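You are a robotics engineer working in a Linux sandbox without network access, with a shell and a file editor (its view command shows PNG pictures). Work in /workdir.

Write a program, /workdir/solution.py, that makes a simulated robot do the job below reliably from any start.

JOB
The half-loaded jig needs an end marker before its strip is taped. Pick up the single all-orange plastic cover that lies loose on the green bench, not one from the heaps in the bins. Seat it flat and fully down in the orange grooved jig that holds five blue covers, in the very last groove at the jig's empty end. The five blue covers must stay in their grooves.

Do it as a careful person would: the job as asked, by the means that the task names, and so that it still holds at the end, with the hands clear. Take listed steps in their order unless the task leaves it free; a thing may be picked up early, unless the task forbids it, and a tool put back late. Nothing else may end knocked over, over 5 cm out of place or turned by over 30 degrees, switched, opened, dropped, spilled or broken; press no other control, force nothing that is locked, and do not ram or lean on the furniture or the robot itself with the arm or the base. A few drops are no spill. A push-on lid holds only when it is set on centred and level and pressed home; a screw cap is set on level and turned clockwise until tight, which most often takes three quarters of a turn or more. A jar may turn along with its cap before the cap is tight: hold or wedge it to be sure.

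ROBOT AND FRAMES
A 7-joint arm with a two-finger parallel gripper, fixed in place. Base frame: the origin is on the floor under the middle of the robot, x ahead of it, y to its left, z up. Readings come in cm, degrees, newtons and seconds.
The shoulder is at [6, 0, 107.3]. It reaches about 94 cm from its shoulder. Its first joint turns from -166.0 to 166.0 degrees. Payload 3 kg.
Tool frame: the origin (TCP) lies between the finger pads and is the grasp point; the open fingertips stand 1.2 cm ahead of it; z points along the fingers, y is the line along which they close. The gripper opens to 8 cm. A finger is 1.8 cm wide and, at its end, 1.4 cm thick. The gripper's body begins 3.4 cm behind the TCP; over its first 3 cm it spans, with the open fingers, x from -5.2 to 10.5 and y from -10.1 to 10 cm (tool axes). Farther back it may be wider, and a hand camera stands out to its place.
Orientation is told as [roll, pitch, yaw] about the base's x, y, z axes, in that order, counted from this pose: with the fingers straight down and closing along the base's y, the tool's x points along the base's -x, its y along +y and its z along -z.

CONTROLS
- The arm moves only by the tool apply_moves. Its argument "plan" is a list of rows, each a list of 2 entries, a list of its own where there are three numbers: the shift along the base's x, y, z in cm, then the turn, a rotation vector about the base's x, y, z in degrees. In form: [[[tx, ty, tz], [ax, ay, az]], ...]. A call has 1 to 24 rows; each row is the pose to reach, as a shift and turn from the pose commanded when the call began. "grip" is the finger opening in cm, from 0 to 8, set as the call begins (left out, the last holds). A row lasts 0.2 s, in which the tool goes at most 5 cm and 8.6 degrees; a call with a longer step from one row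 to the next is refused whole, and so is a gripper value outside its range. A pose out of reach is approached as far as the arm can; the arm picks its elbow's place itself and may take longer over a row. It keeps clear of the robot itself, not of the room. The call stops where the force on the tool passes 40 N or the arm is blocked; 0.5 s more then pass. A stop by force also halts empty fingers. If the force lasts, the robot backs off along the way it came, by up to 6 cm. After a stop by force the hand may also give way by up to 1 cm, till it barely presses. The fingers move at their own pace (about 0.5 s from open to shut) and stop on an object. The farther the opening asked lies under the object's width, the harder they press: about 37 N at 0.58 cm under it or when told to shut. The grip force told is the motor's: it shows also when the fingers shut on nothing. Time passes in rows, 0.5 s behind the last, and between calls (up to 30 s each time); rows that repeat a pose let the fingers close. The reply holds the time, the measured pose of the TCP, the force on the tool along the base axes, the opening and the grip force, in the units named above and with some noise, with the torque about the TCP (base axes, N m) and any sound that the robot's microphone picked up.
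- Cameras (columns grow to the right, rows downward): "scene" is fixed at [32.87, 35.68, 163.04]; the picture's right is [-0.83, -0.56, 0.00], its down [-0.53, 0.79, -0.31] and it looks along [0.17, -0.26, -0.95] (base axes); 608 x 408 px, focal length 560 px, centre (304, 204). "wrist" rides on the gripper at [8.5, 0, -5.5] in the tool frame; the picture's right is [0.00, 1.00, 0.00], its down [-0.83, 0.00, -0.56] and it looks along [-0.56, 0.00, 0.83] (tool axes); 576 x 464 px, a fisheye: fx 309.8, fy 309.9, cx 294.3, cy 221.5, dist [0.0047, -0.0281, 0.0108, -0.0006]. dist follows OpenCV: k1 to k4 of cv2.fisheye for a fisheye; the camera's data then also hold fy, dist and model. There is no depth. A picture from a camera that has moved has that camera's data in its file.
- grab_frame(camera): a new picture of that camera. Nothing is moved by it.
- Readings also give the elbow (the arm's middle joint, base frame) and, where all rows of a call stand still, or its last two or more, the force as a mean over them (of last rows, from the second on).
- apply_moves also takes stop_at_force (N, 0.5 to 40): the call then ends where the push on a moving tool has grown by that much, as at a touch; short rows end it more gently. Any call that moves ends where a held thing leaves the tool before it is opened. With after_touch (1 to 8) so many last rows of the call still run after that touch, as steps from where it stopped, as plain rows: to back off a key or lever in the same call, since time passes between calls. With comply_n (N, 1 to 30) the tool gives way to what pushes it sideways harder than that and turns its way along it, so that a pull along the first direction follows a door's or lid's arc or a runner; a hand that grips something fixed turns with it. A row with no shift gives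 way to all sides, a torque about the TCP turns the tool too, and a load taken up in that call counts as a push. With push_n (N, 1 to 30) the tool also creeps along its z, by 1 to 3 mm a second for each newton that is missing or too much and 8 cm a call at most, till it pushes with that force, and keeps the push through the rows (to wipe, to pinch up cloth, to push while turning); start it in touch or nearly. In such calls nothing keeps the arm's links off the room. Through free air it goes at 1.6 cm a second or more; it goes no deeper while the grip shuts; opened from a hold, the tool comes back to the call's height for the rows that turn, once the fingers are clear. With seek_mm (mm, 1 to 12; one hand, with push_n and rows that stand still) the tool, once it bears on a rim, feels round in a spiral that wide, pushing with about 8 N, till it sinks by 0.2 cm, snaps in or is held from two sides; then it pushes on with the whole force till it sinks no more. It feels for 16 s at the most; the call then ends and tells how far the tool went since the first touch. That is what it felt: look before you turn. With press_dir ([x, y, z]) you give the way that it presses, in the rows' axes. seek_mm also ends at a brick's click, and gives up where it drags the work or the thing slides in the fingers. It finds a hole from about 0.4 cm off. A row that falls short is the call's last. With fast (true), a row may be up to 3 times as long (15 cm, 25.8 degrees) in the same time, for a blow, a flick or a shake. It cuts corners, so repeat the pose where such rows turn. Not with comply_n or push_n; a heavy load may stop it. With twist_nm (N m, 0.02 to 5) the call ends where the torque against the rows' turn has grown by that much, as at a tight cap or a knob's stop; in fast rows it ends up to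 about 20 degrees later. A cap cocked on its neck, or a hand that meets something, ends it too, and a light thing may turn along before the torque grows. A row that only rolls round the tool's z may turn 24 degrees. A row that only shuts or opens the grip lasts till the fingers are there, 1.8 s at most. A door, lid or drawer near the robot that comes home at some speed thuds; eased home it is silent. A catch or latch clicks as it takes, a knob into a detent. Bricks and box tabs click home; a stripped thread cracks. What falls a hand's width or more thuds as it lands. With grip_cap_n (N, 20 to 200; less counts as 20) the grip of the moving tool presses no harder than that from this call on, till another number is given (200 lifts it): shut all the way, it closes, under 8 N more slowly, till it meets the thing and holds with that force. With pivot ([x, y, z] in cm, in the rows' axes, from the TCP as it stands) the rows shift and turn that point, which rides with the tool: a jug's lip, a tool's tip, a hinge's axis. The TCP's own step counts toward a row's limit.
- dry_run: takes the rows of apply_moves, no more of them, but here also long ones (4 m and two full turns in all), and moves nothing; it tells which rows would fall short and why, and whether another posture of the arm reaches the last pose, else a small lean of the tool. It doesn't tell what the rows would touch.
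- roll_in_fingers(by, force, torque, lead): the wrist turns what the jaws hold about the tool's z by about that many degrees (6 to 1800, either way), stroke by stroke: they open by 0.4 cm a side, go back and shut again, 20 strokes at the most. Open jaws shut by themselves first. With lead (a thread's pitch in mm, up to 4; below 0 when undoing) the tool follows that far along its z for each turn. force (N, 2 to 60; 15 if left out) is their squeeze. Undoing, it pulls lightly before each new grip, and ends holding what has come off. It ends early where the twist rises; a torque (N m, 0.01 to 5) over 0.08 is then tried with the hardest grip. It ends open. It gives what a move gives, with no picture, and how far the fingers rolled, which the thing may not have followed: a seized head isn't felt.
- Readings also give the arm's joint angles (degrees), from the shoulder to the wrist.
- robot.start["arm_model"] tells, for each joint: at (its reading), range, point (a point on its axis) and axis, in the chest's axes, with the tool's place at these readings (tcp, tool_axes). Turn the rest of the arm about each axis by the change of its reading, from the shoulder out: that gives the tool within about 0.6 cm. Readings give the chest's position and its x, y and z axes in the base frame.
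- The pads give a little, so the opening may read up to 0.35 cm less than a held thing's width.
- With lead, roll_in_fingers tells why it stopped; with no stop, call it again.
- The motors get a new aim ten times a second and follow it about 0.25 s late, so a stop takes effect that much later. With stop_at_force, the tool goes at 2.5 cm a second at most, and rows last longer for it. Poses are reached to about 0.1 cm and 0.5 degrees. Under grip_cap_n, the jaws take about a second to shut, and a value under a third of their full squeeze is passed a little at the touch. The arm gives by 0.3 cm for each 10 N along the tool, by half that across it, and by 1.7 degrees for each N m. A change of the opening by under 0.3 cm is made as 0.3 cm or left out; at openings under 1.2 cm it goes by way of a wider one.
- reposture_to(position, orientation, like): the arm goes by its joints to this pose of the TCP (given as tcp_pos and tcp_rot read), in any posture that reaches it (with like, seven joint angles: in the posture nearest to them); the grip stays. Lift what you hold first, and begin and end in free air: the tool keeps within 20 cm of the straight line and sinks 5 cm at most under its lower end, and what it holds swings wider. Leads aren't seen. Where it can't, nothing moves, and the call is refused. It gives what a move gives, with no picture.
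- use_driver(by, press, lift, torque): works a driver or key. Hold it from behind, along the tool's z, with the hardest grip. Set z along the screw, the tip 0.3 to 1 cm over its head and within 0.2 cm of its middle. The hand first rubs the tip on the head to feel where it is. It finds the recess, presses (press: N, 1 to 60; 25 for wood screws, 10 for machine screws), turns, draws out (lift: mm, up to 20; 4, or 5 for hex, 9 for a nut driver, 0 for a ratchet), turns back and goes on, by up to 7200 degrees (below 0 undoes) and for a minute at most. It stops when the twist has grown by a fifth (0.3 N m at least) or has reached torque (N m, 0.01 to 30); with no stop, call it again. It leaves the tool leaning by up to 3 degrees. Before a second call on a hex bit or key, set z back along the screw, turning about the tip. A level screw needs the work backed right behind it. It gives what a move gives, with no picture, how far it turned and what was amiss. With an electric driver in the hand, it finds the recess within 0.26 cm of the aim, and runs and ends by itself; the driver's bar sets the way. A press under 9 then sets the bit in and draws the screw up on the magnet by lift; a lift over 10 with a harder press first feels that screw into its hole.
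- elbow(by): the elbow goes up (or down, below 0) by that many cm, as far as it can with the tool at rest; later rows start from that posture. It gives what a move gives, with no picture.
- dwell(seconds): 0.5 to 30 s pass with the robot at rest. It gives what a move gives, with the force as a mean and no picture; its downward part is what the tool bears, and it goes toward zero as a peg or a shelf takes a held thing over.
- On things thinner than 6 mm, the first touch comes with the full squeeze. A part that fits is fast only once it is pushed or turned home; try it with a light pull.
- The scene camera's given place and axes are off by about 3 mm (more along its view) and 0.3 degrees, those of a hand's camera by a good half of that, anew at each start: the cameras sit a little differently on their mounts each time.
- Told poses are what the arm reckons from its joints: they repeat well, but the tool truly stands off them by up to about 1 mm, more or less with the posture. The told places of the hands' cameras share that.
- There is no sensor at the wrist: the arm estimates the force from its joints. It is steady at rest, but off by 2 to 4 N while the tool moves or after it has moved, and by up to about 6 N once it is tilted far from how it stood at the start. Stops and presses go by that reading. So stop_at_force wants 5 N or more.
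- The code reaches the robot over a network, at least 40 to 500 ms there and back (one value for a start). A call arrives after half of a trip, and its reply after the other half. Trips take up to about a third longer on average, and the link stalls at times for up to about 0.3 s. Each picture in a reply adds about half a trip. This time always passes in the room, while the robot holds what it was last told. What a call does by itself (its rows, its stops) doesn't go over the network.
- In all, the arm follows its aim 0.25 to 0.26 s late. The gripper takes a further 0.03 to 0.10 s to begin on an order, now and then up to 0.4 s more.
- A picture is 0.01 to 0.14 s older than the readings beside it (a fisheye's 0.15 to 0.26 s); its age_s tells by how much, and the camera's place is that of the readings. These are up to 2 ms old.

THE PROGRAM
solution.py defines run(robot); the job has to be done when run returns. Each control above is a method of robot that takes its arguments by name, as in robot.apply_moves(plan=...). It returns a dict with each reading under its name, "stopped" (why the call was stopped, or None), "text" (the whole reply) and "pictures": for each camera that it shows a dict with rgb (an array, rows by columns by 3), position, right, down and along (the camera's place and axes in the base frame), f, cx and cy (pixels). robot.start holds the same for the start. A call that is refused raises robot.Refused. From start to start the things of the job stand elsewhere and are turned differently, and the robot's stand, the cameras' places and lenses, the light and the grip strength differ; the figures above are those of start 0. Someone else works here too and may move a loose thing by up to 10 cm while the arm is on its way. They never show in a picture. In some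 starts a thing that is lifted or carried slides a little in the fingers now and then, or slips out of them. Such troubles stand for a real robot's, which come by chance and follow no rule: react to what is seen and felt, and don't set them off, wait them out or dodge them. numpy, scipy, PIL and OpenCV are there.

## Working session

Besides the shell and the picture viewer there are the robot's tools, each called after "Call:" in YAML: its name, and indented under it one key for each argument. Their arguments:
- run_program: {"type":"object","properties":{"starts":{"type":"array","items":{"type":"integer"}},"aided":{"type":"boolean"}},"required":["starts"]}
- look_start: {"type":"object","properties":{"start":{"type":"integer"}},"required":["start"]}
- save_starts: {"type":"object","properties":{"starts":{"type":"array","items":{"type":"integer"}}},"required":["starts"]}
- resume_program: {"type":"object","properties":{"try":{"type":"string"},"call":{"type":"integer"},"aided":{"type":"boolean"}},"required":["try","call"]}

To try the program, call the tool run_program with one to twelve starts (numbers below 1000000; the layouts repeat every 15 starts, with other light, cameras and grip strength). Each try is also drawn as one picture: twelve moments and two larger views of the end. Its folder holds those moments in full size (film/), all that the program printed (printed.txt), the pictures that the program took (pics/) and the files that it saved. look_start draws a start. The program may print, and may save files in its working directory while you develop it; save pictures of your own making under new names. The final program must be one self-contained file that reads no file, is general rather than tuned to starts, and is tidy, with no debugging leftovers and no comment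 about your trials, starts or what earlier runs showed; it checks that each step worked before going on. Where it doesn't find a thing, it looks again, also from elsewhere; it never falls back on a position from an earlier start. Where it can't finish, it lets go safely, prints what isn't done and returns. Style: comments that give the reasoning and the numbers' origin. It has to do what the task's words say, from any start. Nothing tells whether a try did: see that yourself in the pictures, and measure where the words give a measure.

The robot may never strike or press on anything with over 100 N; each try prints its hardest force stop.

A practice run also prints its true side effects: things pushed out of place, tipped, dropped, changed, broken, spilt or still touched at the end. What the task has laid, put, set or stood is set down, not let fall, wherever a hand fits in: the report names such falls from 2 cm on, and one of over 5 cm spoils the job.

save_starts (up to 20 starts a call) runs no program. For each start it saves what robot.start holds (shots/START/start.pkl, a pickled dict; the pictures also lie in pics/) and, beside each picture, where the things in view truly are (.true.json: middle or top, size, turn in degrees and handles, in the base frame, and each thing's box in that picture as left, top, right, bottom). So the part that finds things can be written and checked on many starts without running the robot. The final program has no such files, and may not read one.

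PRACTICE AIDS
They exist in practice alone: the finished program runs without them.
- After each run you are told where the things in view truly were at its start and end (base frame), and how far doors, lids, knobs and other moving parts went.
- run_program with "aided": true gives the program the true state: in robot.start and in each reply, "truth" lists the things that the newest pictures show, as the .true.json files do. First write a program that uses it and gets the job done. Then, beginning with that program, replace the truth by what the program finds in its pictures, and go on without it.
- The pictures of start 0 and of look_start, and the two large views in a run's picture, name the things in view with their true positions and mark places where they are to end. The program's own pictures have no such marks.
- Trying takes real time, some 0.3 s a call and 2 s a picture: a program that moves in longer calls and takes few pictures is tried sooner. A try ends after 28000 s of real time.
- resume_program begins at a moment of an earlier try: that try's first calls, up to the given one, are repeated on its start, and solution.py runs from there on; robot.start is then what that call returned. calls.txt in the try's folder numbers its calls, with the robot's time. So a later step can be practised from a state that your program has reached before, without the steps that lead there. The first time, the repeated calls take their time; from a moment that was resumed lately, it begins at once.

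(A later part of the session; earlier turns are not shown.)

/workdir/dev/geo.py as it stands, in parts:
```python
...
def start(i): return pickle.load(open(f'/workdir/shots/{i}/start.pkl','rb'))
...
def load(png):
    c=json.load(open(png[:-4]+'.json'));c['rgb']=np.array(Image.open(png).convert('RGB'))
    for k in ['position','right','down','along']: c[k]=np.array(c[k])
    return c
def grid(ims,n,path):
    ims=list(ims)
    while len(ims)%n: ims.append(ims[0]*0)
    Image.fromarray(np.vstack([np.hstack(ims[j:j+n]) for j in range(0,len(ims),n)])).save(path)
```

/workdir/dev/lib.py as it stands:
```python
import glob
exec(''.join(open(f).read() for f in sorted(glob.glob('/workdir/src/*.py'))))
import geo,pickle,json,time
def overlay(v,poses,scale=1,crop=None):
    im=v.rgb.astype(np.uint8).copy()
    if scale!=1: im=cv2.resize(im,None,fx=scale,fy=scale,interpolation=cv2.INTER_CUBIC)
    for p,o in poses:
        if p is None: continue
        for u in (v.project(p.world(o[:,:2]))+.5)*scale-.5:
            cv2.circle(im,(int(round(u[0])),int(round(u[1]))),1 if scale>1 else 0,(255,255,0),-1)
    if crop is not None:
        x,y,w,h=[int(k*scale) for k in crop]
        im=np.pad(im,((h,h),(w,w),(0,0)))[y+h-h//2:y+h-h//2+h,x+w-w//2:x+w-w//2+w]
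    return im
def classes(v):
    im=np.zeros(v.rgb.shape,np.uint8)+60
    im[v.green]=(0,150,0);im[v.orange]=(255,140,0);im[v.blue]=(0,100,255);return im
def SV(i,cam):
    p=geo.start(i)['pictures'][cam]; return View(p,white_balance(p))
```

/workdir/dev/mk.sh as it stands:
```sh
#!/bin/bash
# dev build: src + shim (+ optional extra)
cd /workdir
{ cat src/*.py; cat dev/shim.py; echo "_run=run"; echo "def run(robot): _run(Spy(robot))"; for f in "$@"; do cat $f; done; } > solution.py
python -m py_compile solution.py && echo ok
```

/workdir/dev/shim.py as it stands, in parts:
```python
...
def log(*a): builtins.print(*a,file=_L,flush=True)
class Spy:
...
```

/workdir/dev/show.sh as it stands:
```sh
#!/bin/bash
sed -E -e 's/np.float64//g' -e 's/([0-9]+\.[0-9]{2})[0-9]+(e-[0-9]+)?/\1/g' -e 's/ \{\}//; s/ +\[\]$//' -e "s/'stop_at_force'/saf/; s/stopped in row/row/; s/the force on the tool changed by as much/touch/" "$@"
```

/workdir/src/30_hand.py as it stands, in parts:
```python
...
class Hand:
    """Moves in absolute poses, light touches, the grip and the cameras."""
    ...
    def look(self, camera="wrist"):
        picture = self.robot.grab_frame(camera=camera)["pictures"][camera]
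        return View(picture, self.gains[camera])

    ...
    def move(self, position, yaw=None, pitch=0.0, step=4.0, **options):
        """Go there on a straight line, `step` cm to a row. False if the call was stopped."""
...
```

Call:
run_program:
  starts: [0,5,6,12,17,18,19,20,21,22,23,24]
  aided: true

```text
start 0: the program ran to its end; ended at 46 s after 31 calls; force stops 0; side effects: none; picture: runs/012_start0/film.png
truly, at the start (base frame, cm): filmless cover middle [64.4, 15.5, 76.2], turned 19.0 degrees; tenth groove of jig 2 top [47.5, 34.7, 77.3], turned 10.0 degrees; plastic cover middle [50.0, 21.6, 77.6], turned 10.0 degrees; plastic cover middle [49.8, 23.1, 77.6], turned 10.0 degrees; plastic cover middle [49.5, 24.5, 77.6], turned 10.0 degrees; plastic cover middle [49.0, 25.9, 77.6], turned 10.0 degrees; plastic cover middle [49.1, 27.5, 77.6], turned 10.0 degrees; grooved jig number 2 middle [48.7, 28.1, 76.8], turned 10.0 degrees; plastic cover middle [61.7, 38.1, 82.2], turned 142.0 degrees; plastic cover middle [64.0, 38.4, 84.2], turned -37.0 degrees; plastic cover middle [62.1, 39.0, 82.6], turned 92.0 degrees; plastic cover middle [64.5, 37.1, 81.9], turned -141.0 degrees; plastic cover middle [63.9, 39.3, 83.2], turned -111.0 degrees; plastic cover middle [66.1, 37.6, 82.9], turned -173.0 degrees; plastic cover middle [63.8, 40.0, 83.7], turned -140.0 degrees; plastic cover middle [65.8, 38.6, 82.5], turned 156.0 degrees
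truly, at the end (base frame, cm): filmless cover middle [47.5, 34.7, 77.6], turned 10.0 degrees; tenth groove of jig 2 top [47.5, 34.7, 77.3], turned 10.0 degrees; plastic cover middle [49.1, 27.5, 77.6], turned 10.0 degrees; plastic cover middle [49.0, 25.9, 77.6], turned 10.0 degrees; grooved jig number 2 middle [48.7, 28.1, 76.8], turned 10.0 degrees; plastic cover middle [49.5, 24.5, 77.6], turned 10.0 degrees; plastic cover middle [49.8, 23.1, 77.6], turned 10.0 degrees; plastic cover middle [50.0, 21.6, 77.6], turned 10.0 degrees; plastic cover middle [61.7, 38.1, 82.2], turned 142.0 degrees; plastic cover middle [58.3, 43.0, 81.9], turned 139.0 degrees; plastic cover middle [62.1, 39.0, 82.6], turned 92.0 degrees; plastic cover middle [64.0, 38.4, 84.2], turned -37.0 degrees; plastic cover middle [63.9, 39.3, 83.2], turned -111.0 degrees; plastic cover middle [64.5, 37.1, 81.9], turned -141.0 degrees; plastic cover middle [63.8, 40.0, 83.7], turned -140.0 degrees; plastic cover middle [63.3, 41.1, 82.4], turned 103.0 degrees

start 5: the program ran to its end; ended at 39 s after 29 calls; force stops 0; side effects: none; picture: runs/012_start5/film.png
truly, at the start (base frame, cm): filmless cover middle [40.0, 65.6, 76.2], turned 5.0 degrees; tenth groove of jig 2 top [19.1, 68.1, 77.3], turned 55.0 degrees; batch ticket pad middle [-12.0, 66.0, 76.4], turned -3.0 degrees; batch ticket pad middle [-11.0, 78.0, 76.4], turned 4.0 degrees
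truly, at the end (base frame, cm): filmless cover middle [20.5, 69.6, 77.9], turned 97.0 degrees; tenth groove of jig 2 top [19.1, 68.1, 77.3], turned 55.0 degrees; plastic cover middle [30.1, 60.7, 77.6], turned 55.0 degrees; plastic cover middle [28.9, 61.5, 77.6], turned 55.0 degrees; plastic cover middle [27.7, 62.3, 77.6], turned 55.0 degrees; plastic cover middle [26.3, 63.0, 77.6], turned 55.0 degrees; plastic cover middle [25.3, 64.1, 77.6], turned 55.0 degrees; grooved jig number 2 middle [24.6, 64.4, 76.8], turned 55.0 degrees; plastic cover middle [26.7, 80.6, 82.2], turned -173.0 degrees; plastic cover middle [20.8, 81.6, 81.9], turned -176.0 degrees
Not done: not found

start 6: the program ran to its end; ended at 61 s after 42 calls; force stops 0; side effects: none; picture: runs/012_start6/film.png
truly, at the start (base frame, cm): filmless cover middle [41.0, 63.2, 76.2], turned 170.0 degrees; tenth groove of jig 2 top [14.1, 68.1, 77.3], turned 55.0 degrees
truly, at the end (base frame, cm): filmless cover middle [14.1, 68.2, 77.6], turned -125.0 degrees; tenth groove of jig 2 top [14.1, 68.1, 77.3], turned 56.0 degrees; plastic cover middle [20.3, 64.1, 77.6], turned 56.0 degrees; plastic cover middle [21.3, 63.0, 77.6], turned 56.0 degrees; grooved jig number 2 middle [19.5, 64.3, 76.8], turned 56.0 degrees; plastic cover middle [22.6, 62.3, 77.6], turned 56.0 degrees; plastic cover middle [23.9, 61.5, 77.6], turned 56.0 degrees; plastic cover middle [25.1, 60.7, 77.6], turned 56.0 degrees; plastic cover middle [15.8, 81.6, 81.9], turned -176.0 degrees; plastic cover middle [21.3, 81.5, 82.6], turned 137.0 degrees; plastic cover middle [23.1, 82.4, 84.2], turned 8.0 degrees; plastic cover middle [22.4, 82.9, 83.2], turned -66.0 degrees; plastic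 cover middle [24.3, 81.9, 81.9], turned -96.0 degrees; plastic cover middle [21.8, 83.4, 83.7], turned -95.0 degrees; plastic cover middle [20.7, 83.8, 82.4], turned 148.0 degrees; plastic cover middle [13.9, 84.0, 82.4], turned 31.0 degrees

start 12: the program ran to its end; ended at 46 s after 32 calls; force stops 0; side effects: none; picture: runs/012_start12/film.png
truly, at the start (base frame, cm): filmless cover middle [34.4, 58.8, 76.2], turned -61.0 degrees; tenth groove of jig 2 top [14.1, 63.1, 77.3], turned 55.0 degrees; plastic cover middle [25.1, 55.7, 77.6], turned 55.0 degrees; plastic cover middle [23.9, 56.5, 77.6], turned 55.0 degrees; plastic cover middle [22.7, 57.3, 77.6], turned 55.0 degrees; plastic cover middle [21.3, 58.0, 77.6], turned 55.0 degrees; plastic cover middle [20.3, 59.1, 77.6], turned 55.0 degrees; grooved jig number 2 middle [19.6, 59.3, 76.8], turned 55.0 degrees
truly, at the end (base frame, cm): filmless cover middle [14.1, 63.2, 77.6], turned -125.0 degrees; tenth groove of jig 2 top [14.1, 63.1, 77.3], turned 55.0 degrees; plastic cover middle [20.3, 59.1, 77.6], turned 55.0 degrees; plastic cover middle [21.3, 58.0, 77.6], turned 55.0 degrees; grooved jig number 2 middle [19.6, 59.4, 76.8], turned 55.0 degrees; plastic cover middle [22.7, 57.3, 77.6], turned 55.0 degrees; plastic cover middle [23.9, 56.5, 77.6], turned 55.0 degrees; plastic cover middle [25.1, 55.7, 77.6], turned 55.0 degrees; plastic cover middle [21.7, 75.6, 82.2], turned -173.0 degrees; plastic cover middle [15.8, 76.6, 81.9], turned -176.0 degrees; plastic cover middle [21.3, 76.5, 82.6], turned 137.0 degrees; plastic cover middle [23.1, 77.4, 84.2], turned 8.0 degrees; plastic cover middle [22.4, 77.9, 83.2], turned -66.0 degrees; plastic cover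 middle [24.3, 76.9, 81.9], turned -96.0 degrees; plastic cover middle [21.8, 78.4, 83.7], turned -95.0 degrees; plastic cover middle [20.7, 78.8, 82.4], turned 148.0 degrees

start 17: the program ran to its end; ended at 47 s after 32 calls; force stops 0; side effects: none; picture: runs/012_start17/film.png
truly, at the start (base frame, cm): filmless cover middle [39.7, 57.2, 76.2], turned -79.0 degrees; tenth groove of jig 2 top [14.1, 58.1, 77.3], turned 55.0 degrees; plastic cover middle [25.1, 50.7, 77.6], turned 55.0 degrees; plastic cover middle [23.9, 51.5, 77.6], turned 55.0 degrees; plastic cover middle [22.7, 52.3, 77.6], turned 55.0 degrees; plastic cover middle [21.3, 53.0, 77.6], turned 55.0 degrees; plastic cover middle [20.3, 54.1, 77.6], turned 55.0 degrees; grooved jig number 2 middle [19.6, 54.3, 76.8], turned 55.0 degrees; plastic cover middle [23.1, 72.4, 84.2], turned 8.0 degrees; plastic cover middle [21.7, 70.6, 82.2], turned -173.0 degrees; plastic cover middle [24.3, 71.9, 81.9], turned -96.0 degrees; plastic cover middle [25.2, 73.3, 82.9], turned -128.0 degrees; plastic cover middle [21.3, 71.5, 82.6], turned 137.0 degrees; plastic cover middle [22.4, 72.9, 83.2], turned -66.0 degrees; plastic cover middle [21.8, 73.4, 83.7], turned -95.0 degrees; plastic cover middle [24.3, 73.8, 82.5], turned -159.0 degrees
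truly, at the end (base frame, cm): filmless cover middle [14.0, 58.1, 77.6], turned -125.0 degrees; tenth groove of jig 2 top [14.1, 58.1, 77.3], turned 55.0 degrees; plastic cover middle [20.3, 54.1, 77.6], turned 55.0 degrees; plastic cover middle [21.3, 53.0, 77.6], turned 55.0 degrees; grooved jig number 2 middle [19.6, 54.4, 76.8], turned 55.0 degrees; plastic cover middle [22.7, 52.3, 77.6], turned 55.0 degrees; plastic cover middle [23.9, 51.5, 77.6], turned 55.0 degrees; plastic cover middle [25.1, 50.7, 77.6], turned 55.0 degrees; plastic cover middle [21.7, 70.6, 82.2], turned -173.0 degrees; plastic cover middle [15.8, 71.6, 81.9], turned -176.0 degrees; plastic cover middle [21.3, 71.5, 82.6], turned 137.0 degrees; plastic cover middle [23.1, 72.4, 84.2], turned 8.0 degrees; plastic cover middle [22.4, 72.9, 83.2], turned -66.0 degrees; plastic cover middle [24.3, 71.9, 81.9], turned -96.0 degrees; plastic cover middle [21.8, 73.4, 83.7], turned -95.0 degrees; plastic cover middle [13.9, 74.0, 82.4], turned 31.0 degrees

start 18: the program ran to its end; ended at 54 s after 36 calls; force stops 0; side effects: none; picture: runs/012_start18/film.png
truly, at the start (base frame, cm): filmless cover middle [28.3, 61.0, 76.2], turned -160.0 degrees; tenth groove of jig 2 top [9.1, 63.1, 77.3], turned 55.0 degrees; plastic cover middle [20.1, 55.7, 77.6], turned 55.0 degrees; plastic cover middle [18.9, 56.5, 77.6], turned 55.0 degrees; plastic cover middle [17.7, 57.3, 77.6], turned 55.0 degrees; plastic cover middle [16.3, 58.0, 77.6], turned 55.0 degrees; plastic cover middle [58.4, 60.6, 77.6], turned -13.0 degrees; plastic cover middle [15.3, 59.1, 77.6], turned 55.0 degrees; plastic cover middle [63.6, 51.3, 76.2], turned -14.0 degrees; plastic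 cover middle [58.8, 62.1, 77.6], turned -13.0 degrees; grooved jig number 2 middle [14.6, 59.3, 76.8], turned 55.0 degrees; plastic cover middle [63.9, 52.8, 76.2], turned -15.0 degrees; plastic cover middle [64.2, 54.2, 76.2], turned -15.0 degrees; plastic cover middle [59.4, 63.5, 77.6], turned -13.0 degrees; plastic cover middle [64.6, 55.7, 76.2], turned -15.0 degrees; plastic cover middle [59.6, 64.9, 77.6], turned -13.0 degrees
truly, at the end (base frame, cm): filmless cover middle [9.1, 63.2, 77.6], turned -125.0 degrees; tenth groove of jig 2 top [9.1, 63.1, 77.3], turned 55.0 degrees; plastic cover middle [15.3, 59.1, 77.6], turned 55.0 degrees; plastic cover middle [16.3, 58.0, 77.6], turned 55.0 degrees; grooved jig number 2 middle [14.5, 59.4, 76.8], turned 55.0 degrees; plastic cover middle [17.7, 57.3, 77.6], turned 55.0 degrees; plastic cover middle [18.9, 56.5, 77.6], turned 55.0 degrees; plastic cover middle [20.1, 55.7, 77.6], turned 55.0 degrees; plastic cover middle [16.7, 75.6, 82.2], turned -173.0 degrees; plastic cover middle [16.3, 76.5, 82.6], turned 137.0 degrees; plastic cover middle [18.1, 77.4, 84.2], turned 8.0 degrees; plastic cover middle [17.4, 77.9, 83.2], turned -66.0 degrees; plastic cover middle [19.3, 76.9, 81.9], turned -96.0 degrees; plastic cover middle [16.8, 78.4, 83.7], turned -95.0 degrees; plastic cover middle [15.7, 78.8, 82.4], turned 148.0 degrees; plastic cover middle [8.9, 79.0, 82.4], turned 31.0 degrees

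start 19: the program ran to its end; ended at 198 s after 114 calls; force stops 0; side effects: reject cover was dragged, not carried; picture: runs/012_start19/film.png
truly, at the start (base frame, cm): filmless cover middle [67.2, 19.5, 76.2], turned 143.0 degrees; tenth groove of jig 2 top [54.6, 34.7, 77.3], turned 11.0 degrees; plastic cover middle [57.1, 21.6, 77.6], turned 11.0 degrees; plastic cover middle [56.8, 23.1, 77.6], turned 11.0 degrees; plastic cover middle [56.6, 24.5, 77.6], turned 11.0 degrees; plastic cover middle [56.1, 26.0, 77.6], turned 11.0 degrees; plastic cover middle [56.1, 27.5, 77.6], turned 11.0 degrees; grooved jig number 2 middle [55.8, 28.2, 76.8], turned 11.0 degrees
truly, at the end (base frame, cm): filmless cover middle [71.3, 27.5, 76.2], turned -175.0 degrees; tenth groove of jig 2 top [54.6, 34.7, 77.3], turned 11.0 degrees; plastic cover middle [73.2, 37.6, 82.9], turned -173.0 degrees; plastic cover middle [71.5, 37.2, 81.9], turned -141.0 degrees; plastic cover middle [71.2, 38.5, 84.2], turned -37.0 degrees; plastic cover middle [68.8, 38.1, 82.2], turned 142.0 degrees; plastic cover middle [71.0, 39.3, 83.2], turned -112.0 degrees; plastic cover middle [69.2, 39.1, 82.6], turned 92.0 degrees; plastic cover middle [72.5, 39.6, 83.0], turned -112.0 degrees; plastic cover middle [71.0, 40.1, 83.7], turned -141.0 degrees; plastic cover middle [70.4, 41.1, 82.4], turned 103.0 degrees; plastic cover middle [72.9, 41.5, 81.9], turned -4.0 degrees; plastic cover middle [77.5, 41.6, 82.4], turned 54.0 degrees; plastic cover middle [71.1, 43.2, 82.6], turned -105.0 degrees; plastic cover middle [74.1, 43.5, 83.2], turned -90.0 degrees; plastic cover middle [74.4, 43.3, 81.9], turned 8.0 degrees

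start 20: the program ran to its end; ended at 56 s after 37 calls; force stops 0; side effects: none; picture: runs/012_start20/film.png
truly, at the start (base frame, cm): filmless cover middle [40.0, 65.6, 76.2], turned 5.0 degrees; tenth groove of jig 2 top [19.1, 68.1, 77.3], turned 55.0 degrees; plastic cover middle [30.1, 60.7, 77.6], turned 55.0 degrees; plastic cover middle [28.9, 61.5, 77.6], turned 55.0 degrees; plastic cover middle [27.7, 62.3, 77.6], turned 55.0 degrees; plastic cover middle [26.3, 63.0, 77.6], turned 55.0 degrees; plastic cover middle [25.3, 64.1, 77.6], turned 55.0 degrees; grooved jig number 2 middle [24.6, 64.3, 76.8], turned 55.0 degrees
truly, at the end (base frame, cm): filmless cover middle [19.1, 68.2, 77.6], turned 55.0 degrees; tenth groove of jig 2 top [19.1, 68.1, 77.3], turned 55.0 degrees; plastic cover middle [25.3, 64.1, 77.6], turned 55.0 degrees; plastic cover middle [26.3, 63.0, 77.6], turned 55.0 degrees; grooved jig number 2 middle [24.5, 64.4, 76.8], turned 55.0 degrees; plastic cover middle [27.7, 62.3, 77.6], turned 55.0 degrees; plastic cover middle [28.9, 61.5, 77.6], turned 55.0 degrees; plastic cover middle [30.1, 60.7, 77.6], turned 55.0 degrees; plastic cover middle [26.7, 80.6, 82.2], turned -173.0 degrees; plastic cover middle [20.8, 81.6, 81.9], turned -176.0 degrees; plastic cover middle [26.3, 81.5, 82.6], turned 137.0 degrees; plastic cover middle [28.1, 82.4, 84.2], turned 8.0 degrees; plastic cover middle [27.4, 82.9, 83.2], turned -66.0 degrees; plastic cover middle [29.3, 81.9, 81.9], turned -96.0 degrees; plastic cover middle [26.8, 83.4, 83.7], turned -95.0 degrees; plastic cover middle [25.7, 83.8, 82.4], turned 148.0 degrees

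start 21: the program ran to its end; ended at 24 s after 15 calls; force stops 0; side effects: reject cover is still touched; picture: runs/012_start21/film.png
truly, at the start (base frame, cm): filmless cover middle [41.0, 63.2, 76.2], turned 170.0 degrees; tenth groove of jig 2 top [14.1, 68.1, 77.3], turned 55.0 degrees; plastic cover middle [25.1, 60.7, 77.6], turned 55.0 degrees; plastic cover middle [23.9, 61.5, 77.6], turned 55.0 degrees; plastic cover middle [22.7, 62.3, 77.6], turned 55.0 degrees; plastic cover middle [21.3, 63.0, 77.6], turned 55.0 degrees; plastic cover middle [20.3, 64.1, 77.6], turned 55.0 degrees; grooved jig number 2 middle [19.6, 64.3, 76.8], turned 55.0 degrees; plastic cover middle [21.7, 80.6, 82.2], turned -173.0 degrees; plastic cover middle [21.3, 81.5, 82.6], turned 137.0 degrees; plastic cover middle [23.1, 82.4, 84.2], turned 8.0 degrees; plastic cover middle [15.8, 81.6, 81.9], turned -176.0 degrees; plastic cover middle [24.3, 81.9, 81.9], turned -96.0 degrees; plastic cover middle [22.4, 82.9, 83.2], turned -66.0 degrees; plastic cover middle [21.8, 83.4, 83.7], turned -95.0 degrees; plastic cover middle [25.2, 83.3, 82.9], turned -128.0 degrees
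truly, at the end (base frame, cm): filmless cover middle [14.0, 68.3, 80.4], turned -124.0 degrees; tenth groove of jig 2 top [14.1, 68.1, 77.3], turned 55.0 degrees; grooved jig number 2 middle [19.6, 64.3, 76.8], turned 55.0 degrees; plastic cover middle [20.3, 64.1, 77.6], turned 55.0 degrees; plastic cover middle [21.3, 63.0, 77.6], turned 55.0 degrees; plastic cover middle [22.7, 62.3, 77.6], turned 55.0 degrees; plastic cover middle [23.9, 61.5, 77.6], turned 55.0 degrees; plastic cover middle [15.8, 81.6, 81.9], turned -176.0 degrees; plastic cover middle [25.1, 60.7, 77.6], turned 55.0 degrees; plastic cover middle [21.7, 80.6, 82.2], turned -173.0 degrees; plastic cover middle [21.3, 81.5, 82.6], turned 137.0 degrees; plastic cover middle [20.7, 83.8, 82.4], turned 148.0 degrees; plastic cover middle [22.4, 82.9, 83.2], turned -66.0 degrees; plastic cover middle [23.1, 82.4, 84.2], turned 8.0 degrees; plastic cover middle [24.3, 81.9, 81.9], turned -96.0 degrees; plastic cover middle [21.8, 83.4, 83.7], turned -95.0 degrees
Not done: jig lost

start 22: the program ran to its end; ended at 124 s after 96 calls; force stops 0; side effects: reject cover was dragged, not carried; picture: runs/012_start22/film.png
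truly, at the start (base frame, cm): filmless cover middle [28.4, 60.5, 76.2], turned 106.0 degrees; tenth groove of jig 2 top [9.1, 63.1, 77.3], turned 55.0 degrees; plastic cover middle [20.1, 55.7, 77.6], turned 55.0 degrees; plastic cover middle [18.9, 56.5, 77.6], turned 55.0 degrees; plastic cover middle [17.7, 57.3, 77.6], turned 55.0 degrees; plastic cover middle [16.3, 58.0, 77.6], turned 55.0 degrees; plastic cover middle [15.3, 59.1, 77.6], turned 55.0 degrees; grooved jig number 2 middle [14.6, 59.3, 76.8], turned 55.0 degrees; plastic cover middle [16.7, 75.6, 82.2], turned -173.0 degrees; plastic cover middle [10.8, 76.6, 81.9], turned -176.0 degrees; plastic cover middle [16.3, 76.5, 82.6], turned 137.0 degrees; plastic cover middle [18.1, 77.4, 84.2], turned 8.0 degrees; plastic cover middle [19.3, 76.9, 81.9], turned -96.0 degrees; plastic cover middle [17.4, 77.9, 83.2], turned -66.0 degrees; plastic cover middle [16.8, 78.4, 83.7], turned -95.0 degrees; plastic cover middle [8.9, 79.0, 82.4], turned 31.0 degrees
truly, at the end (base frame, cm): filmless cover middle [20.5, 63.9, 76.2], turned 103.0 degrees; tenth groove of jig 2 top [9.1, 63.1, 77.3], turned 55.0 degrees; plastic cover middle [15.3, 59.1, 77.6], turned 55.0 degrees; plastic cover middle [17.7, 57.3, 77.6], turned 55.0 degrees; plastic cover middle [16.3, 58.0, 77.6], turned 55.0 degrees; plastic cover middle [18.9, 56.5, 77.6], turned 55.0 degrees; plastic cover middle [16.7, 75.6, 82.2], turned -173.0 degrees; plastic cover middle [20.1, 55.7, 77.6], turned 55.0 degrees; grooved jig number 2 middle [14.6, 59.3, 76.8], turned 55.0 degrees; plastic cover middle [18.2, 77.5, 84.2], turned 8.0 degrees; plastic cover middle [19.3, 76.9, 81.9], turned -96.0 degrees; plastic cover middle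 [16.3, 76.5, 82.6], turned 137.0 degrees; plastic cover middle [17.4, 78.0, 83.2], turned -67.0 degrees; plastic cover middle [20.2, 78.3, 82.9], turned -129.0 degrees; plastic cover middle [16.9, 78.5, 83.7], turned -96.0 degrees; plastic cover middle [19.3, 78.8, 82.5], turned -159.0 degrees

start 23: the program ran to its end; ended at 54 s after 36 calls; force stops 0; side effects: none; picture: runs/012_start23/film.png
truly, at the start (base frame, cm): filmless cover middle [33.2, 61.2, 76.2], turned -148.0 degrees; tenth groove of jig 2 top [14.1, 63.1, 77.3], turned 55.0 degrees; batch ticket pad middle [-17.0, 61.0, 76.4], turned -3.0 degrees; plastic cover middle [20.3, 59.1, 77.6], turned 55.0 degrees; plastic cover middle [21.3, 58.0, 77.6], turned 55.0 degrees; grooved jig number 2 middle [19.6, 59.3, 76.8], turned 55.0 degrees; plastic cover middle [22.7, 57.3, 77.6], turned 55.0 degrees; plastic cover middle [23.9, 56.5, 77.6], turned 55.0 degrees; batch ticket pad middle [-16.0, 73.0, 76.4], turned 4.0 degrees; plastic cover middle [25.1, 55.7, 77.6], turned 55.0 degrees
truly, at the end (base frame, cm): filmless cover middle [14.0, 63.1, 77.6], turned -124.0 degrees; tenth groove of jig 2 top [14.1, 63.1, 77.3], turned 56.0 degrees; plastic cover middle [20.3, 59.1, 77.6], turned 55.0 degrees; plastic cover middle [21.3, 58.0, 77.6], turned 55.0 degrees; grooved jig number 2 middle [19.6, 59.4, 76.8], turned 56.0 degrees; plastic cover middle [22.7, 57.4, 77.6], turned 55.0 degrees; plastic cover middle [23.9, 56.5, 77.6], turned 56.0 degrees; plastic cover middle [25.1, 55.7, 77.6], turned 56.0 degrees; plastic cover middle [21.7, 75.6, 82.2], turned -173.0 degrees; plastic cover middle [15.8, 76.6, 81.9], turned -176.0 degrees; plastic cover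 middle [21.3, 76.5, 82.6], turned 137.0 degrees; plastic cover middle [23.1, 77.4, 84.2], turned 8.0 degrees; plastic cover middle [22.4, 77.9, 83.2], turned -66.0 degrees; plastic cover middle [24.3, 76.9, 81.9], turned -96.0 degrees; plastic cover middle [21.8, 78.4, 83.7], turned -95.0 degrees; plastic cover middle [20.7, 78.8, 82.4], turned 148.0 degrees

start 24: the program ran to its end; ended at 54 s after 32 calls; force stops 0; side effects: none; picture: runs/012_start24/film.png
truly, at the start (base frame, cm): filmless cover middle [33.2, 57.5, 76.2], turned 100.0 degrees; tenth groove of jig 2 top [9.1, 58.1, 77.3], turned 55.0 degrees; plastic cover middle [20.1, 50.7, 77.6], turned 55.0 degrees; plastic cover middle [18.9, 51.5, 77.6], turned 55.0 degrees; plastic cover middle [17.7, 52.3, 77.6], turned 55.0 degrees; plastic cover middle [16.3, 53.0, 77.6], turned 55.0 degrees; plastic cover middle [58.4, 55.6, 77.6], turned -13.0 degrees; plastic cover middle [15.3, 54.1, 77.6], turned 55.0 degrees; plastic cover middle [58.8, 57.1, 77.6], turned -13.0 degrees; plastic cover middle [63.6, 46.3, 76.2], turned -14.0 degrees; grooved jig number 2 middle [14.6, 54.3, 76.8], turned 55.0 degrees; plastic cover middle [59.4, 58.5, 77.6], turned -13.0 degrees; plastic cover middle [63.9, 47.8, 76.2], turned -15.0 degrees; plastic cover middle [64.2, 49.2, 76.2], turned -15.0 degrees; plastic cover middle [59.6, 59.9, 77.6], turned -13.0 degrees; plastic cover middle [64.6, 50.7, 76.2], turned -15.0 degrees
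truly, at the end (base frame, cm): filmless cover middle [9.1, 58.2, 77.6], turned 55.0 degrees; tenth groove of jig 2 top [9.1, 58.1, 77.3], turned 56.0 degrees; plastic cover middle [15.3, 54.1, 77.6], turned 56.0 degrees; plastic cover middle [16.3, 53.0, 77.6], turned 56.0 degrees; grooved jig number 2 middle [14.5, 54.3, 76.8], turned 56.0 degrees; plastic cover middle [17.6, 52.3, 77.6], turned 56.0 degrees; plastic cover middle [18.9, 51.5, 77.6], turned 56.0 degrees; plastic cover middle [20.1, 50.7, 77.6], turned 56.0 degrees; plastic cover middle [16.7, 70.6, 82.2], turned -173.0 degrees; plastic cover middle [10.8, 71.6, 81.9], turned -176.0 degrees; plastic cover middle [16.3, 71.5, 82.6], turned 137.0 degrees; plastic cover middle [18.1, 72.4, 84.2], turned 8.0 degrees; plastic cover middle [17.4, 72.9, 83.2], turned -66.0 degrees; plastic cover middle [19.3, 71.9, 81.9], turned -96.0 degrees; plastic cover middle [16.8, 73.4, 83.7], turned -95.0 degrees; plastic cover middle [15.7, 73.8, 82.4], turned 148.0 degrees
```

```bash
cd /workdir; for d in runs/012_*; do echo "#### $d"; dev/show.sh $d/log.txt | grep -A1 -E 'MOVED|MISSED|RETRY|left the' | grep -v '^--' | cut -c1-150;  dev/show.sh $d/log.txt | grep -A30 -E '^   held' | grep -E 'offset|look|PRESS|FINAL' | sed -E 's/look wrist T \[[^]]*\]//; s/Pose.*\)\)//' | sed -n '1p;3,8p' | tr '\n' ' ' | tr -s ' '; echo; done
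```

```text
#### runs/012_start0
 offset [0.01 0.00] [20] y7 t0 z[77.5, 78.0] rel(0.0,0.0) [23] y10 t0 z[77.3, 77.8] rel(0.0,0.0) PRESS 1.48 0.23 [29] y10 t0 z[77.3, 77.8] rel(0.0,0.0) FINAL [ 0.01 -0.01] [31] y10 t0 z[77.3, 77.8] rel(0.0,0.0) 
#### runs/012_start12
 offset [-0.17 -0.10] [21] y-125 t2 z[77.8, 78.5] rel(0.0,0.1) [24] y-125 t0 z[77.3, 77.8] rel(0.1,0.1) PRESS 1.64 0.20 [30] y-125 t0 z[77.3, 77.8] rel(0.1,0.1) FINAL [ 0.05 -0.00] [32] y-125 t0 z[77.3, 77.8] rel(0.1,0.1) 
#### runs/012_start17
 offset [-0.11 0.12] [21] y-129 t2 z[77.8, 78.5] rel(-0.1,0.0) [24] y-125 t0 z[77.3, 77.8] rel(-0.1,0.0) PRESS 1.62 0.23 [30] y-125 t0 z[77.3, 77.8] rel(-0.1,0.1) FINAL [-0.03 -0.00] [32] y-125 t0 z[77.3, 77.8] rel(-0.1,0.1) 
#### runs/012_start18
MOVED
  [6] t=10 [28.42, 60.88, 88.25] [0.2, 0.1, 109.6] F [0.7, -0.1, 1.3] w 7.6 0.0
 offset [-0.02 -0.02] [25] y-127 t1 z[77.6, 78.2] rel(0.0,0.0) [28] y-125 t0 z[77.3, 77.8] rel(0.0,0.0) PRESS 1.60 0.23 [34] y-125 t0 z[77.3, 77.8] rel(0.1,0.1) FINAL [ 0.08 -0.01] [36] y-125 t0 z[77.3, 77.8] rel(0.1,0.1) 
#### runs/012_start19
MOVED
  [6] t=11 [67.29, 19.64, 88.24] [-0.1, 0.0, 52.5] F [-0.6, 0.6, 0.9] w 7.61 0.0
RETRY
  [24] look wrist T [71.3, 27.5, 76.2] y-175 t0 z[76.0, 76.5] rel(15.0,-10.3)
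RETRY
  [53] look wrist T [71.3, 27.5, 76.2] y-175 t0 z[76.0, 76.5] rel(15.0,-10.3)
RETRY
  [82] look wrist T [71.3, 27.5, 76.2] y-175 t0 z[76.0, 76.5] rel(15.0,-10.3)
RETRY
  [111] look wrist T [71.3, 27.5, 76.2] y-175 t0 z[76.0, 76.5] rel(15.0,-10.3)

#### runs/012_start20
MOVED
  [6] t=9 [40.0, 65.54, 88.22] [-0.1, 0.0, 95.2] F [-0.7, 1.5, -1.7] w 7.6 0.1
 offset [-0.17 -0.04] [26] y55 t1 z[77.7, 78.4] rel(0.0,0.0) [29] y55 t0 z[77.3, 77.8] rel(0.0,0.0) PRESS 1.56 0.25 [35] y55 t0 z[77.3, 77.8] rel(0.1,0.1) FINAL [0.08 0.03] [37] y55 t0 z[77.3, 77.8] rel(0.1,0.1) 
#### runs/012_start21

#### runs/012_start22
RETRY
  [7] look wrist T [20.5, 63.9, 76.2] y103 t0 z[76.0, 76.5] rel(7.2,-8.9)
RETRY
  [35] look wrist T [20.5, 63.9, 76.2] y103 t0 z[76.0, 76.5] rel(7.2,-8.9)
RETRY
  [64] look wrist T [20.5, 63.9, 76.2] y103 t0 z[76.0, 76.5] rel(7.2,-8.9)
RETRY
  [93] look wrist T [20.5, 63.9, 76.2] y103 t0 z[76.0, 76.5] rel(7.2,-8.9)

#### runs/012_start23
MOVED
  [6] t=10 [33.02, 60.96, 88.21] [0.0, 0.0, 121.9] F [0.7, 0.7, -1.7] w 7.6 0.0
 offset [-0.03 0.12] [25] y-129 t3 z[77.7, 78.6] rel(-0.0,-0.1) [28] y-124 t0 z[77.3, 77.8] rel(-0.1,0.1) PRESS 1.61 0.21 [34] y-124 t0 z[77.3, 77.8] rel(-0.1,0.1) FINAL [-0.01 0.04] [36] y-124 t0 z[77.3, 77.8] rel(-0.1,0.1) 
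#### runs/012_start24
 offset [ 0.29 -0.15] [21] y56 t4 z[77.8, 78.7] rel(0.0,0.0) [24] y55 t0 z[77.3, 77.8] rel(0.0,0.0) PRESS 1.62 0.21 [30] y55 t0 z[77.3, 77.8] rel(0.1,0.1) FINAL [ 0.14 -0.01] [32] y55 t0 z[77.3, 77.8] rel(0.1,0.1) 
#### runs/012_start5
  [14] t=25 [18.48, 68.01, 81.23] [-0.2, -0.1, 145.6] F [-0.3, -0.6, -0.7] w 1.05 0.0 row 16: the held thing left the tool; the command
RETRY
  [15] look wrist T [20.5, 69.6, 77.9] y97 t0 z[77.6, 78.1] rel(2.0,-0.3)

#### runs/012_start6
RETRY
  [6] look wrist T [49.4, 66.2, 76.2] y169 t0 z[76.0, 76.5] rel(18.7,-30.0)
 offset [ 0.08 -0.07] [31] y-125 t1 z[77.8, 78.4] rel(0.0,0.0) [34] y-125 t0 z[77.3, 77.8] rel(0.0,0.0) PRESS 1.58 0.23 [40] y-125 t0 z[77.3, 77.8] rel(0.1,0.1) FINAL [0.09 0.02] [42] y-125 t0 z[77.3, 77.8] rel(0.1,0.1) 
```

```bash
cd /workdir; for s in 19 22; do echo "### $s"; dev/show.sh runs/012_start$s/log.txt | head -32 | cut -c1-175; done; echo; dev/show.sh runs/012_start18/log.txt | head -14 | cut -c1-170;  dev/show.sh runs/012_start21/log.txt | tail -4; dev/show.sh runs/012_start6/log.txt | head -12
```

```text
### 19
  [1] look scene T [67.2, 19.5, 76.2] y143 t0 z[76.0, 76.5] rel(9.5,-17.3)
survey Pose(x=(55.85), y=(27.86), z=(77.56), yaw=(100.06), slope=(-1.17)) Pose(x=(67.21), y=(19.13), z=76.38, yaw=(143.05), slope=0.0) 1
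   room 6.46 [9.30 3.94]
  [2] t=4 [67.19, 19.18, 88.14] [-0.1, 0.0, 53.1] F [-0.5, 0.2, 0.6] w 7.61 0.1 {'grip': 7.6}
  [3] look wrist T [67.2, 19.5, 76.2] y143 t0 z[76.0, 76.5] rel(9.5,-17.3)
   cover Pose(x=(67.30), y=(19.62), z=(76.35), yaw=(142.41), slope=(-1.05))
  [4] t=8 [67.25, 19.61, 81.16] [-0.1, 0.0, 52.5] F [-1.2, -0.4, 2.0] w 7.61 0.0 {saf: 10}
  [5] look wrist T [71.3, 27.5, 76.2] y-175 t0 z[76.0, 76.5] rel(15.0,-10.3)
   cover Pose(x=(71.48), y=(27.54), z=(76.35), yaw=(-174.30), slope=(3.52))
MOVED
  [6] t=11 [67.29, 19.64, 88.24] [-0.1, 0.0, 52.5] F [-0.6, 0.6, 0.9] w 7.61 0.0
   room -1.02 [14.82  8.64]
  [7] t=13 [71.43, 27.54, 88.23] [0.1, -0.2, 95.6] F [-1.2, 0.9, 0.5] w 7.61 0.1 {'grip': 7.6}
  [8] look wrist T [71.3, 27.5, 76.2] y-175 t0 z[76.0, 76.5] rel(15.0,-10.3)
   cover Pose(x=(71.27), y=(27.65), z=(76.34), yaw=(-175.64), slope=(-9.29))
  [9] t=18 [71.26, 27.63, 81.17] [0.1, -0.2, 94.5] F [0.1, 1.2, 2.1] w 7.61 0.0 {saf: 10}
  [10] look wrist T [71.3, 27.5, 76.2] y-175 t0 z[76.0, 76.5] rel(15.0,-10.3)
   cover Pose(x=(71.27), y=(27.64), z=(76.31), yaw=(-175.54), slope=(1.00))
  [11] t=21 [71.3, 27.66, 79.64] [0.1, -0.4, 94.6] F [-1.5, -0.9, 3.6] w 7.61 0.1 {saf: 10} row 1: touch a
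  [12] t=23 [71.25, 27.6, 88.15] [0.1, -0.2, 94.5] F [-0.5, 0.4, 1.7] w 7.61 0.1
   room -1.16 [14.62  8.45]
  [13] t=24 [71.26, 27.61, 88.14] [0.1, 0.3, 94.0] F [-0.5, 0.6, 1.6] w 7.61 0.0 {'grip': 7.6}
  [14] look wrist T [71.3, 27.5, 76.2] y-175 t0 z[76.0, 76.5] rel(15.0,-10.3)
   cover Pose(x=(71.30), y=(27.67), z=(76.34), yaw=(-175.75), slope=(5.88))
  [15] t=29 [71.3, 27.64, 81.17] [0.1, 0.3, 94.0] F [-1.7, 0.1, 2.2] w 7.61 0.1 {saf: 10}
  [16] look wrist T [71.3, 27.5, 76.2] y-175 t0 z[76.0, 76.5] rel(15.0,-10.3)
   cover Pose(x=(71.28), y=(27.65), z=(76.30), yaw=(-175.66), slope=(1.04))
  [17] t=32 [71.39, 27.72, 79.68] [0.1, 0.1, 94.1] F [-1.5, -1.5, 4.8] w 7.61 0.0 {saf: 10} row 1: touch a
  [18] t=34 [71.25, 27.66, 88.17] [0.1, 0.3, 94.0] F [0.5, 0.3, 0.0] w 7.61 0.1
   room -1.16 [14.64  8.47]
  [19] t=36 [71.24, 27.66, 88.15] [0.1, 0.3, 94.0] F [0.4, 0.2, 0.1] w 7.61 0.0 {'grip': 7.6}
  [20] look wrist T [71.3, 27.5, 76.2] y-175 t0 z[76.0, 76.5] rel(15.0,-10.3)
### 22
  [1] look scene T [28.4, 60.5, 76.2] y106 t0 z[76.0, 76.5] rel(8.9,-17.3)
survey Pose(x=(15.30), y=(58.93), z=(77.61), yaw=(145.59), slope=(2.77)) Pose(x=(29.13), y=(60.09), z=76.38, yaw=(106.92), slope=0.0) 1
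   room 2.91 [5.77 7.11 ]
  [2] t=6 [25.5, 56.38, 90.24] [-0.1, 0.0, 160.6] F [0.3, -0.9, -0.1] w 7.6 0.2 {'grip': 7.6}
  [3] t=8 [29.12, 60.13, 88.26] [-0.2, -0.1, -162.8] F [1.2, -0.1, -1.4] w 7.6 0.0 {'grip': 7.6}
  [4] look wrist T [28.4, 60.5, 76.2] y106 t0 z[76.0, 76.5] rel(8.9,-17.3)
   cover Pose(x=(28.60), y=(60.77), z=(76.35), yaw=(106.88), slope=(-3.11))
  [5] t=12 [28.58, 60.74, 81.24] [-0.2, -0.1, -162.9] F [1.2, -0.6, 1.3] w 7.6 0.0 {saf: 10}
  [6] look wrist T [20.5, 63.9, 76.2] y103 t0 z[76.0, 76.5] rel(7.2,-8.9)
   cover None
RETRY
  [7] look wrist T [20.5, 63.9, 76.2] y103 t0 z[76.0, 76.5] rel(7.2,-8.9)
  [8] t=14 [28.58, 60.73, 81.24] [-0.2, -0.1, -162.9] F [1.4, -0.5, 1.2] w 8.0 0.2 {'grip': 8}
  [9] t=15 [28.65, 60.76, 88.21] [-0.2, -0.1, -162.9] F [2.4, -0.4, -0.2] w 8.0 0.0
  [10] look wrist T [20.5, 63.9, 76.2] y103 t0 z[76.0, 76.5] rel(7.2,-8.9)
  [11] look scene T [20.5, 63.9, 76.2] y103 t0 z[76.0, 76.5] rel(7.2,-8.9)
survey Pose(x=(15.29), y=(58.93), z=(77.60), yaw=(145.56), slope=(6.29)) Pose(x=(21.20), y=(63.46), z=76.38, yaw=(103.81), slope=0.0) 1
   room -2.31 [1.40 5.53]
  [12] t=17 [21.2, 63.48, 88.22] [0.0, 0.0, -166.1] F [2.0, -0.8, 0.0] w 7.6 0.0 {'grip': 7.6}
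  [13] look wrist T [20.5, 63.9, 76.2] y103 t0 z[76.0, 76.5] rel(7.2,-8.9)
   cover Pose(x=(20.73), y=(64.18), z=(76.36), yaw=(103.64), slope=(-2.44))
  [14] t=21 [20.75, 64.18, 81.22] [0.0, 0.0, -166.1] F [2.2, -0.9, -0.8] w 7.6 0.1 {saf: 10}
  [15] look wrist T [20.5, 63.9, 76.2] y103 t0 z[76.0, 76.5] rel(7.2,-8.9)
   cover Pose(x=(20.67), y=(64.12), z=(76.33), yaw=(103.39), slope=(1.15))
  [16] t=23 [20.76, 64.23, 80.5] [-0.8, 0.0, -166.5] F [1.9, -0.5, 1.6] w 7.6 0.1 {saf: 10} row 1: touch a
  [17] t=24 [20.74, 64.12, 88.12] [0.7, -0.1, -166.5] F [1.0, -0.4, 0.9] w 7.6 0.1
   room -3.04 [1.63 5.79]
  [18] t=26 [20.73, 64.13, 88.12] [0.7, -0.1, -166.5] F [0.8, -0.3, 0.4] w 7.6 0.1 {'grip': 7.6}
  [19] look wrist T [20.5, 63.9, 76.2] y103 t0 z[76.0, 76.5] rel(7.2,-8.9)
   cover Pose(x=(20.72), y=(64.13), z=(76.36), yaw=(103.54), slope=(4.35))
  [20] t=30 [20.69, 64.16, 81.15] [0.7, -0.1, -166.5] F [1.0, -1.0, -2.3] w 7.6 0.1 {saf: 10}
  [21] look wrist T [20.5, 63.9, 76.2] y103 t0 z[76.0, 76.5] rel(7.2,-8.9)

  [1] look scene T [28.3, 61.0, 76.2] y-160 t0 z[76.0, 76.5] rel(9.3,-16.9)
survey Pose(x=(14.69), y=(59.09), z=(77.60), yaw=(145.65), slope=(1.94)) Pose(x=(28.43), y=(60.75), z=76.38, yaw=(-159.60), slope=0.0) 1
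   room 7.45 [8.91  3.00]
  [2] t=4 [28.39, 60.77, 88.13] [0.2, 0.1, 110.2] F [1.5, -0.3, 1.7] w 7.6 0.0 {'grip': 7.6}
  [3] look wrist T [28.3, 61.0, 76.2] y-160 t0 z[76.0, 76.5] rel(9.3,-16.9)
   cover Pose(x=(28.41), y=(60.92), z=(76.35), yaw=(-160.59), slope=(3.07))
  [4] t=8 [28.44, 60.93, 81.19] [0.2, 0.1, 109.6] F [1.8, 0.2, 0.9] w 7.6 0.1 {saf: 10}
  [5] look wrist T [27.5, 54.6, 76.2] y-152 t0 z[76.0, 76.5] rel(3.6,-19.9)
   cover Pose(x=(27.60), y=(54.50), z=(76.36), yaw=(-152.15), slope=(-1.62))
MOVED
  [6] t=10 [28.42, 60.88, 88.25] [0.2, 0.1, 109.6] F [0.7, -0.1, 1.3] w 7.6 0.0
   room 12.77 [6.83  3.40]
  [7] t=11 [27.58, 54.5, 88.19] [0.0, -0.1, 118.0] F [1.2, -0.5, -0.6] w 7.6 0.0 {'grip': 7.6}
  [8] look wrist T [27.5, 54.6, 76.2] y-152 t0 z[76.0, 76.5] rel(3.6,-19.9)
   room -0.25
  [14] t=24 [13.99, 68.21, 81.27] [-0.3, 0.0, 145.3] F [0.5, 1.2, -2.3] w 6.05 36.4
  [15] look wrist T [14.0, 68.3, 80.4] y-124 t2 z[80.1, 80.8] rel(0.1,0.2)
   jig None
  [1] look scene T [41.0, 63.2, 76.2] y170 t0 z[76.0, 76.5] rel(11.4,-24.8)
survey Pose(x=(19.70), y=(64.23), z=(77.51), yaw=(145.56), slope=(-2.76)) Pose(x=(41.12), y=(63.08), z=76.38, yaw=(170.33), slope=0.0) 2
   room -1.73 [15.50  9.46]
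  [2] t=4 [41.06, 63.1, 88.23] [0.1, 0.0, 80.2] F [-0.3, -0.4, 0.4] w 7.6 0.1 {'grip': 7.6}
  [3] look wrist T [41.0, 63.2, 76.2] y170 t0 z[76.0, 76.5] rel(11.4,-24.8)
   cover Pose(x=(41.22), y=(63.12), z=(76.35), yaw=(169.42), slope=(5.67))
  [4] t=8 [41.15, 63.13, 81.22] [0.1, 0.0, 79.6] F [-1.2, -0.3, 1.5] w 7.6 0.1 {saf: 10}
  [5] look wrist T [49.4, 66.2, 76.2] y169 t0 z[76.0, 76.5] rel(18.7,-30.0)
   cover None
RETRY
  [6] look wrist T [49.4, 66.2, 76.2] y169 t0 z[76.0, 76.5] rel(18.7,-30.0)
  [7] t=10 [41.15, 63.13, 81.22] [0.1, 0.0, 79.6] F [-1.2, -0.4, 1.6] w 8.0 0.0 {'grip': 8}
```

```bash
cd /workdir/dev; cat > v1.py <<'EOF'
from lib import *
import sys
ims=[]
for n in sys.argv[1:]:
    if 'start' in n: d=n;continue
    r=pickle.load(open(f'../runs/{d}/f{int(n):03d}.pkl','rb'));p=list(r['pictures'].values())[0]
    im=np.zeros((464,608,3),np.uint8);a=p['rgb'][...,:3];im[:a.shape[0],:a.shape[1]]=a
    cv2.putText(im,d[4:]+' '+n,(5,25),0,.8,(255,255,255),2);ims.append(im)
geo.grid(ims,3 if len(ims)>4 else 2,'o.png')
EOF
python v1.py 012_start19 24 27 012_start22 7 10 012_start21 15 012_start5 15
```

```text
(no output)
```

View /workdir/dev/o.png

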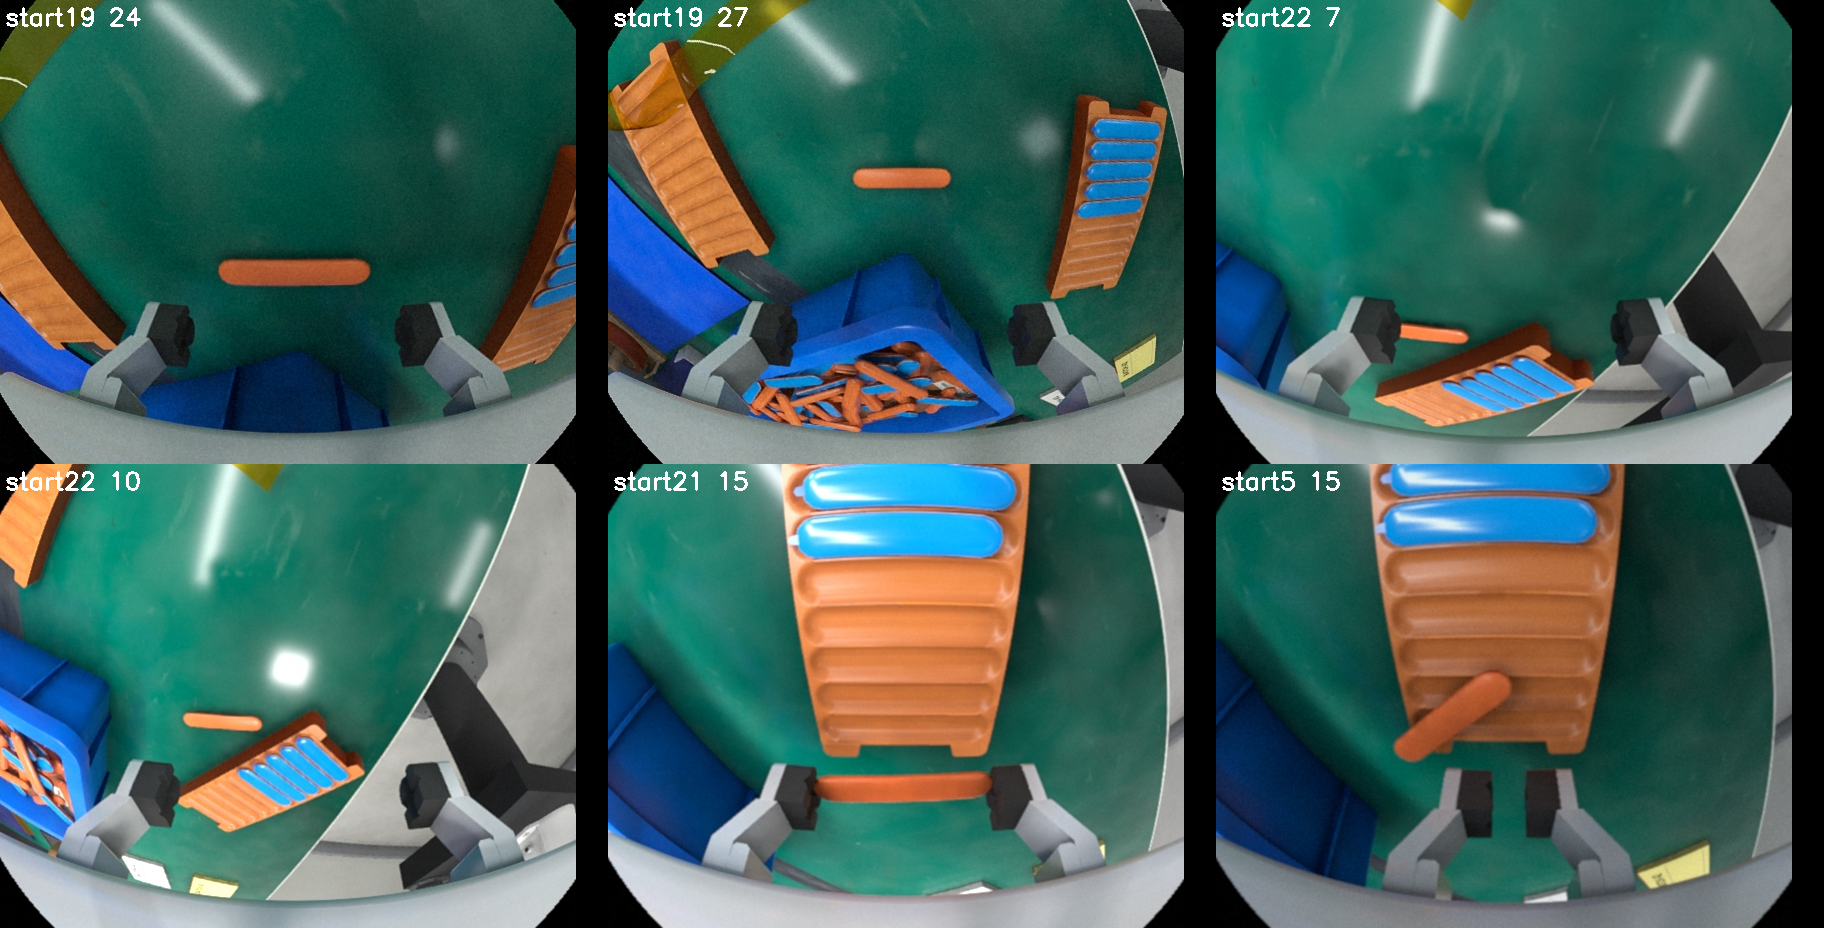

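```bash
cd /workdir; cat > dev/e3.py <<'EOF'
def run(robot):
    R=Spy(robot);H=Hand(R)
    s=robot.start['pictures']['scene'];p=np.array(s['position']);a=np.array(s['along'])
    c=p+a*(112-p[2])/a[2];log(c)
    H.move([c[0]+12,c[1]-4,108],0,grip=7.6);H.look('scene')
    for pos,rot in [([c[0]+18,c[1]-4,112],[0,-90,0]),([c[0]+18,c[1]-4,112],[90,0,90]),([c[0]+18,c[1]-4,112],[-90,0,-90]),([c[0]+18,c[1]-4,112],[0,90,180])]:
        try:
            R.reposture_to(position=pos,orientation=rot);R.dwell(seconds=.6);H.look('scene')
        except R.Refused as e: log('refused',e)
EOF
dev/mk.sh dev/e3.py
```

```text
ok
```

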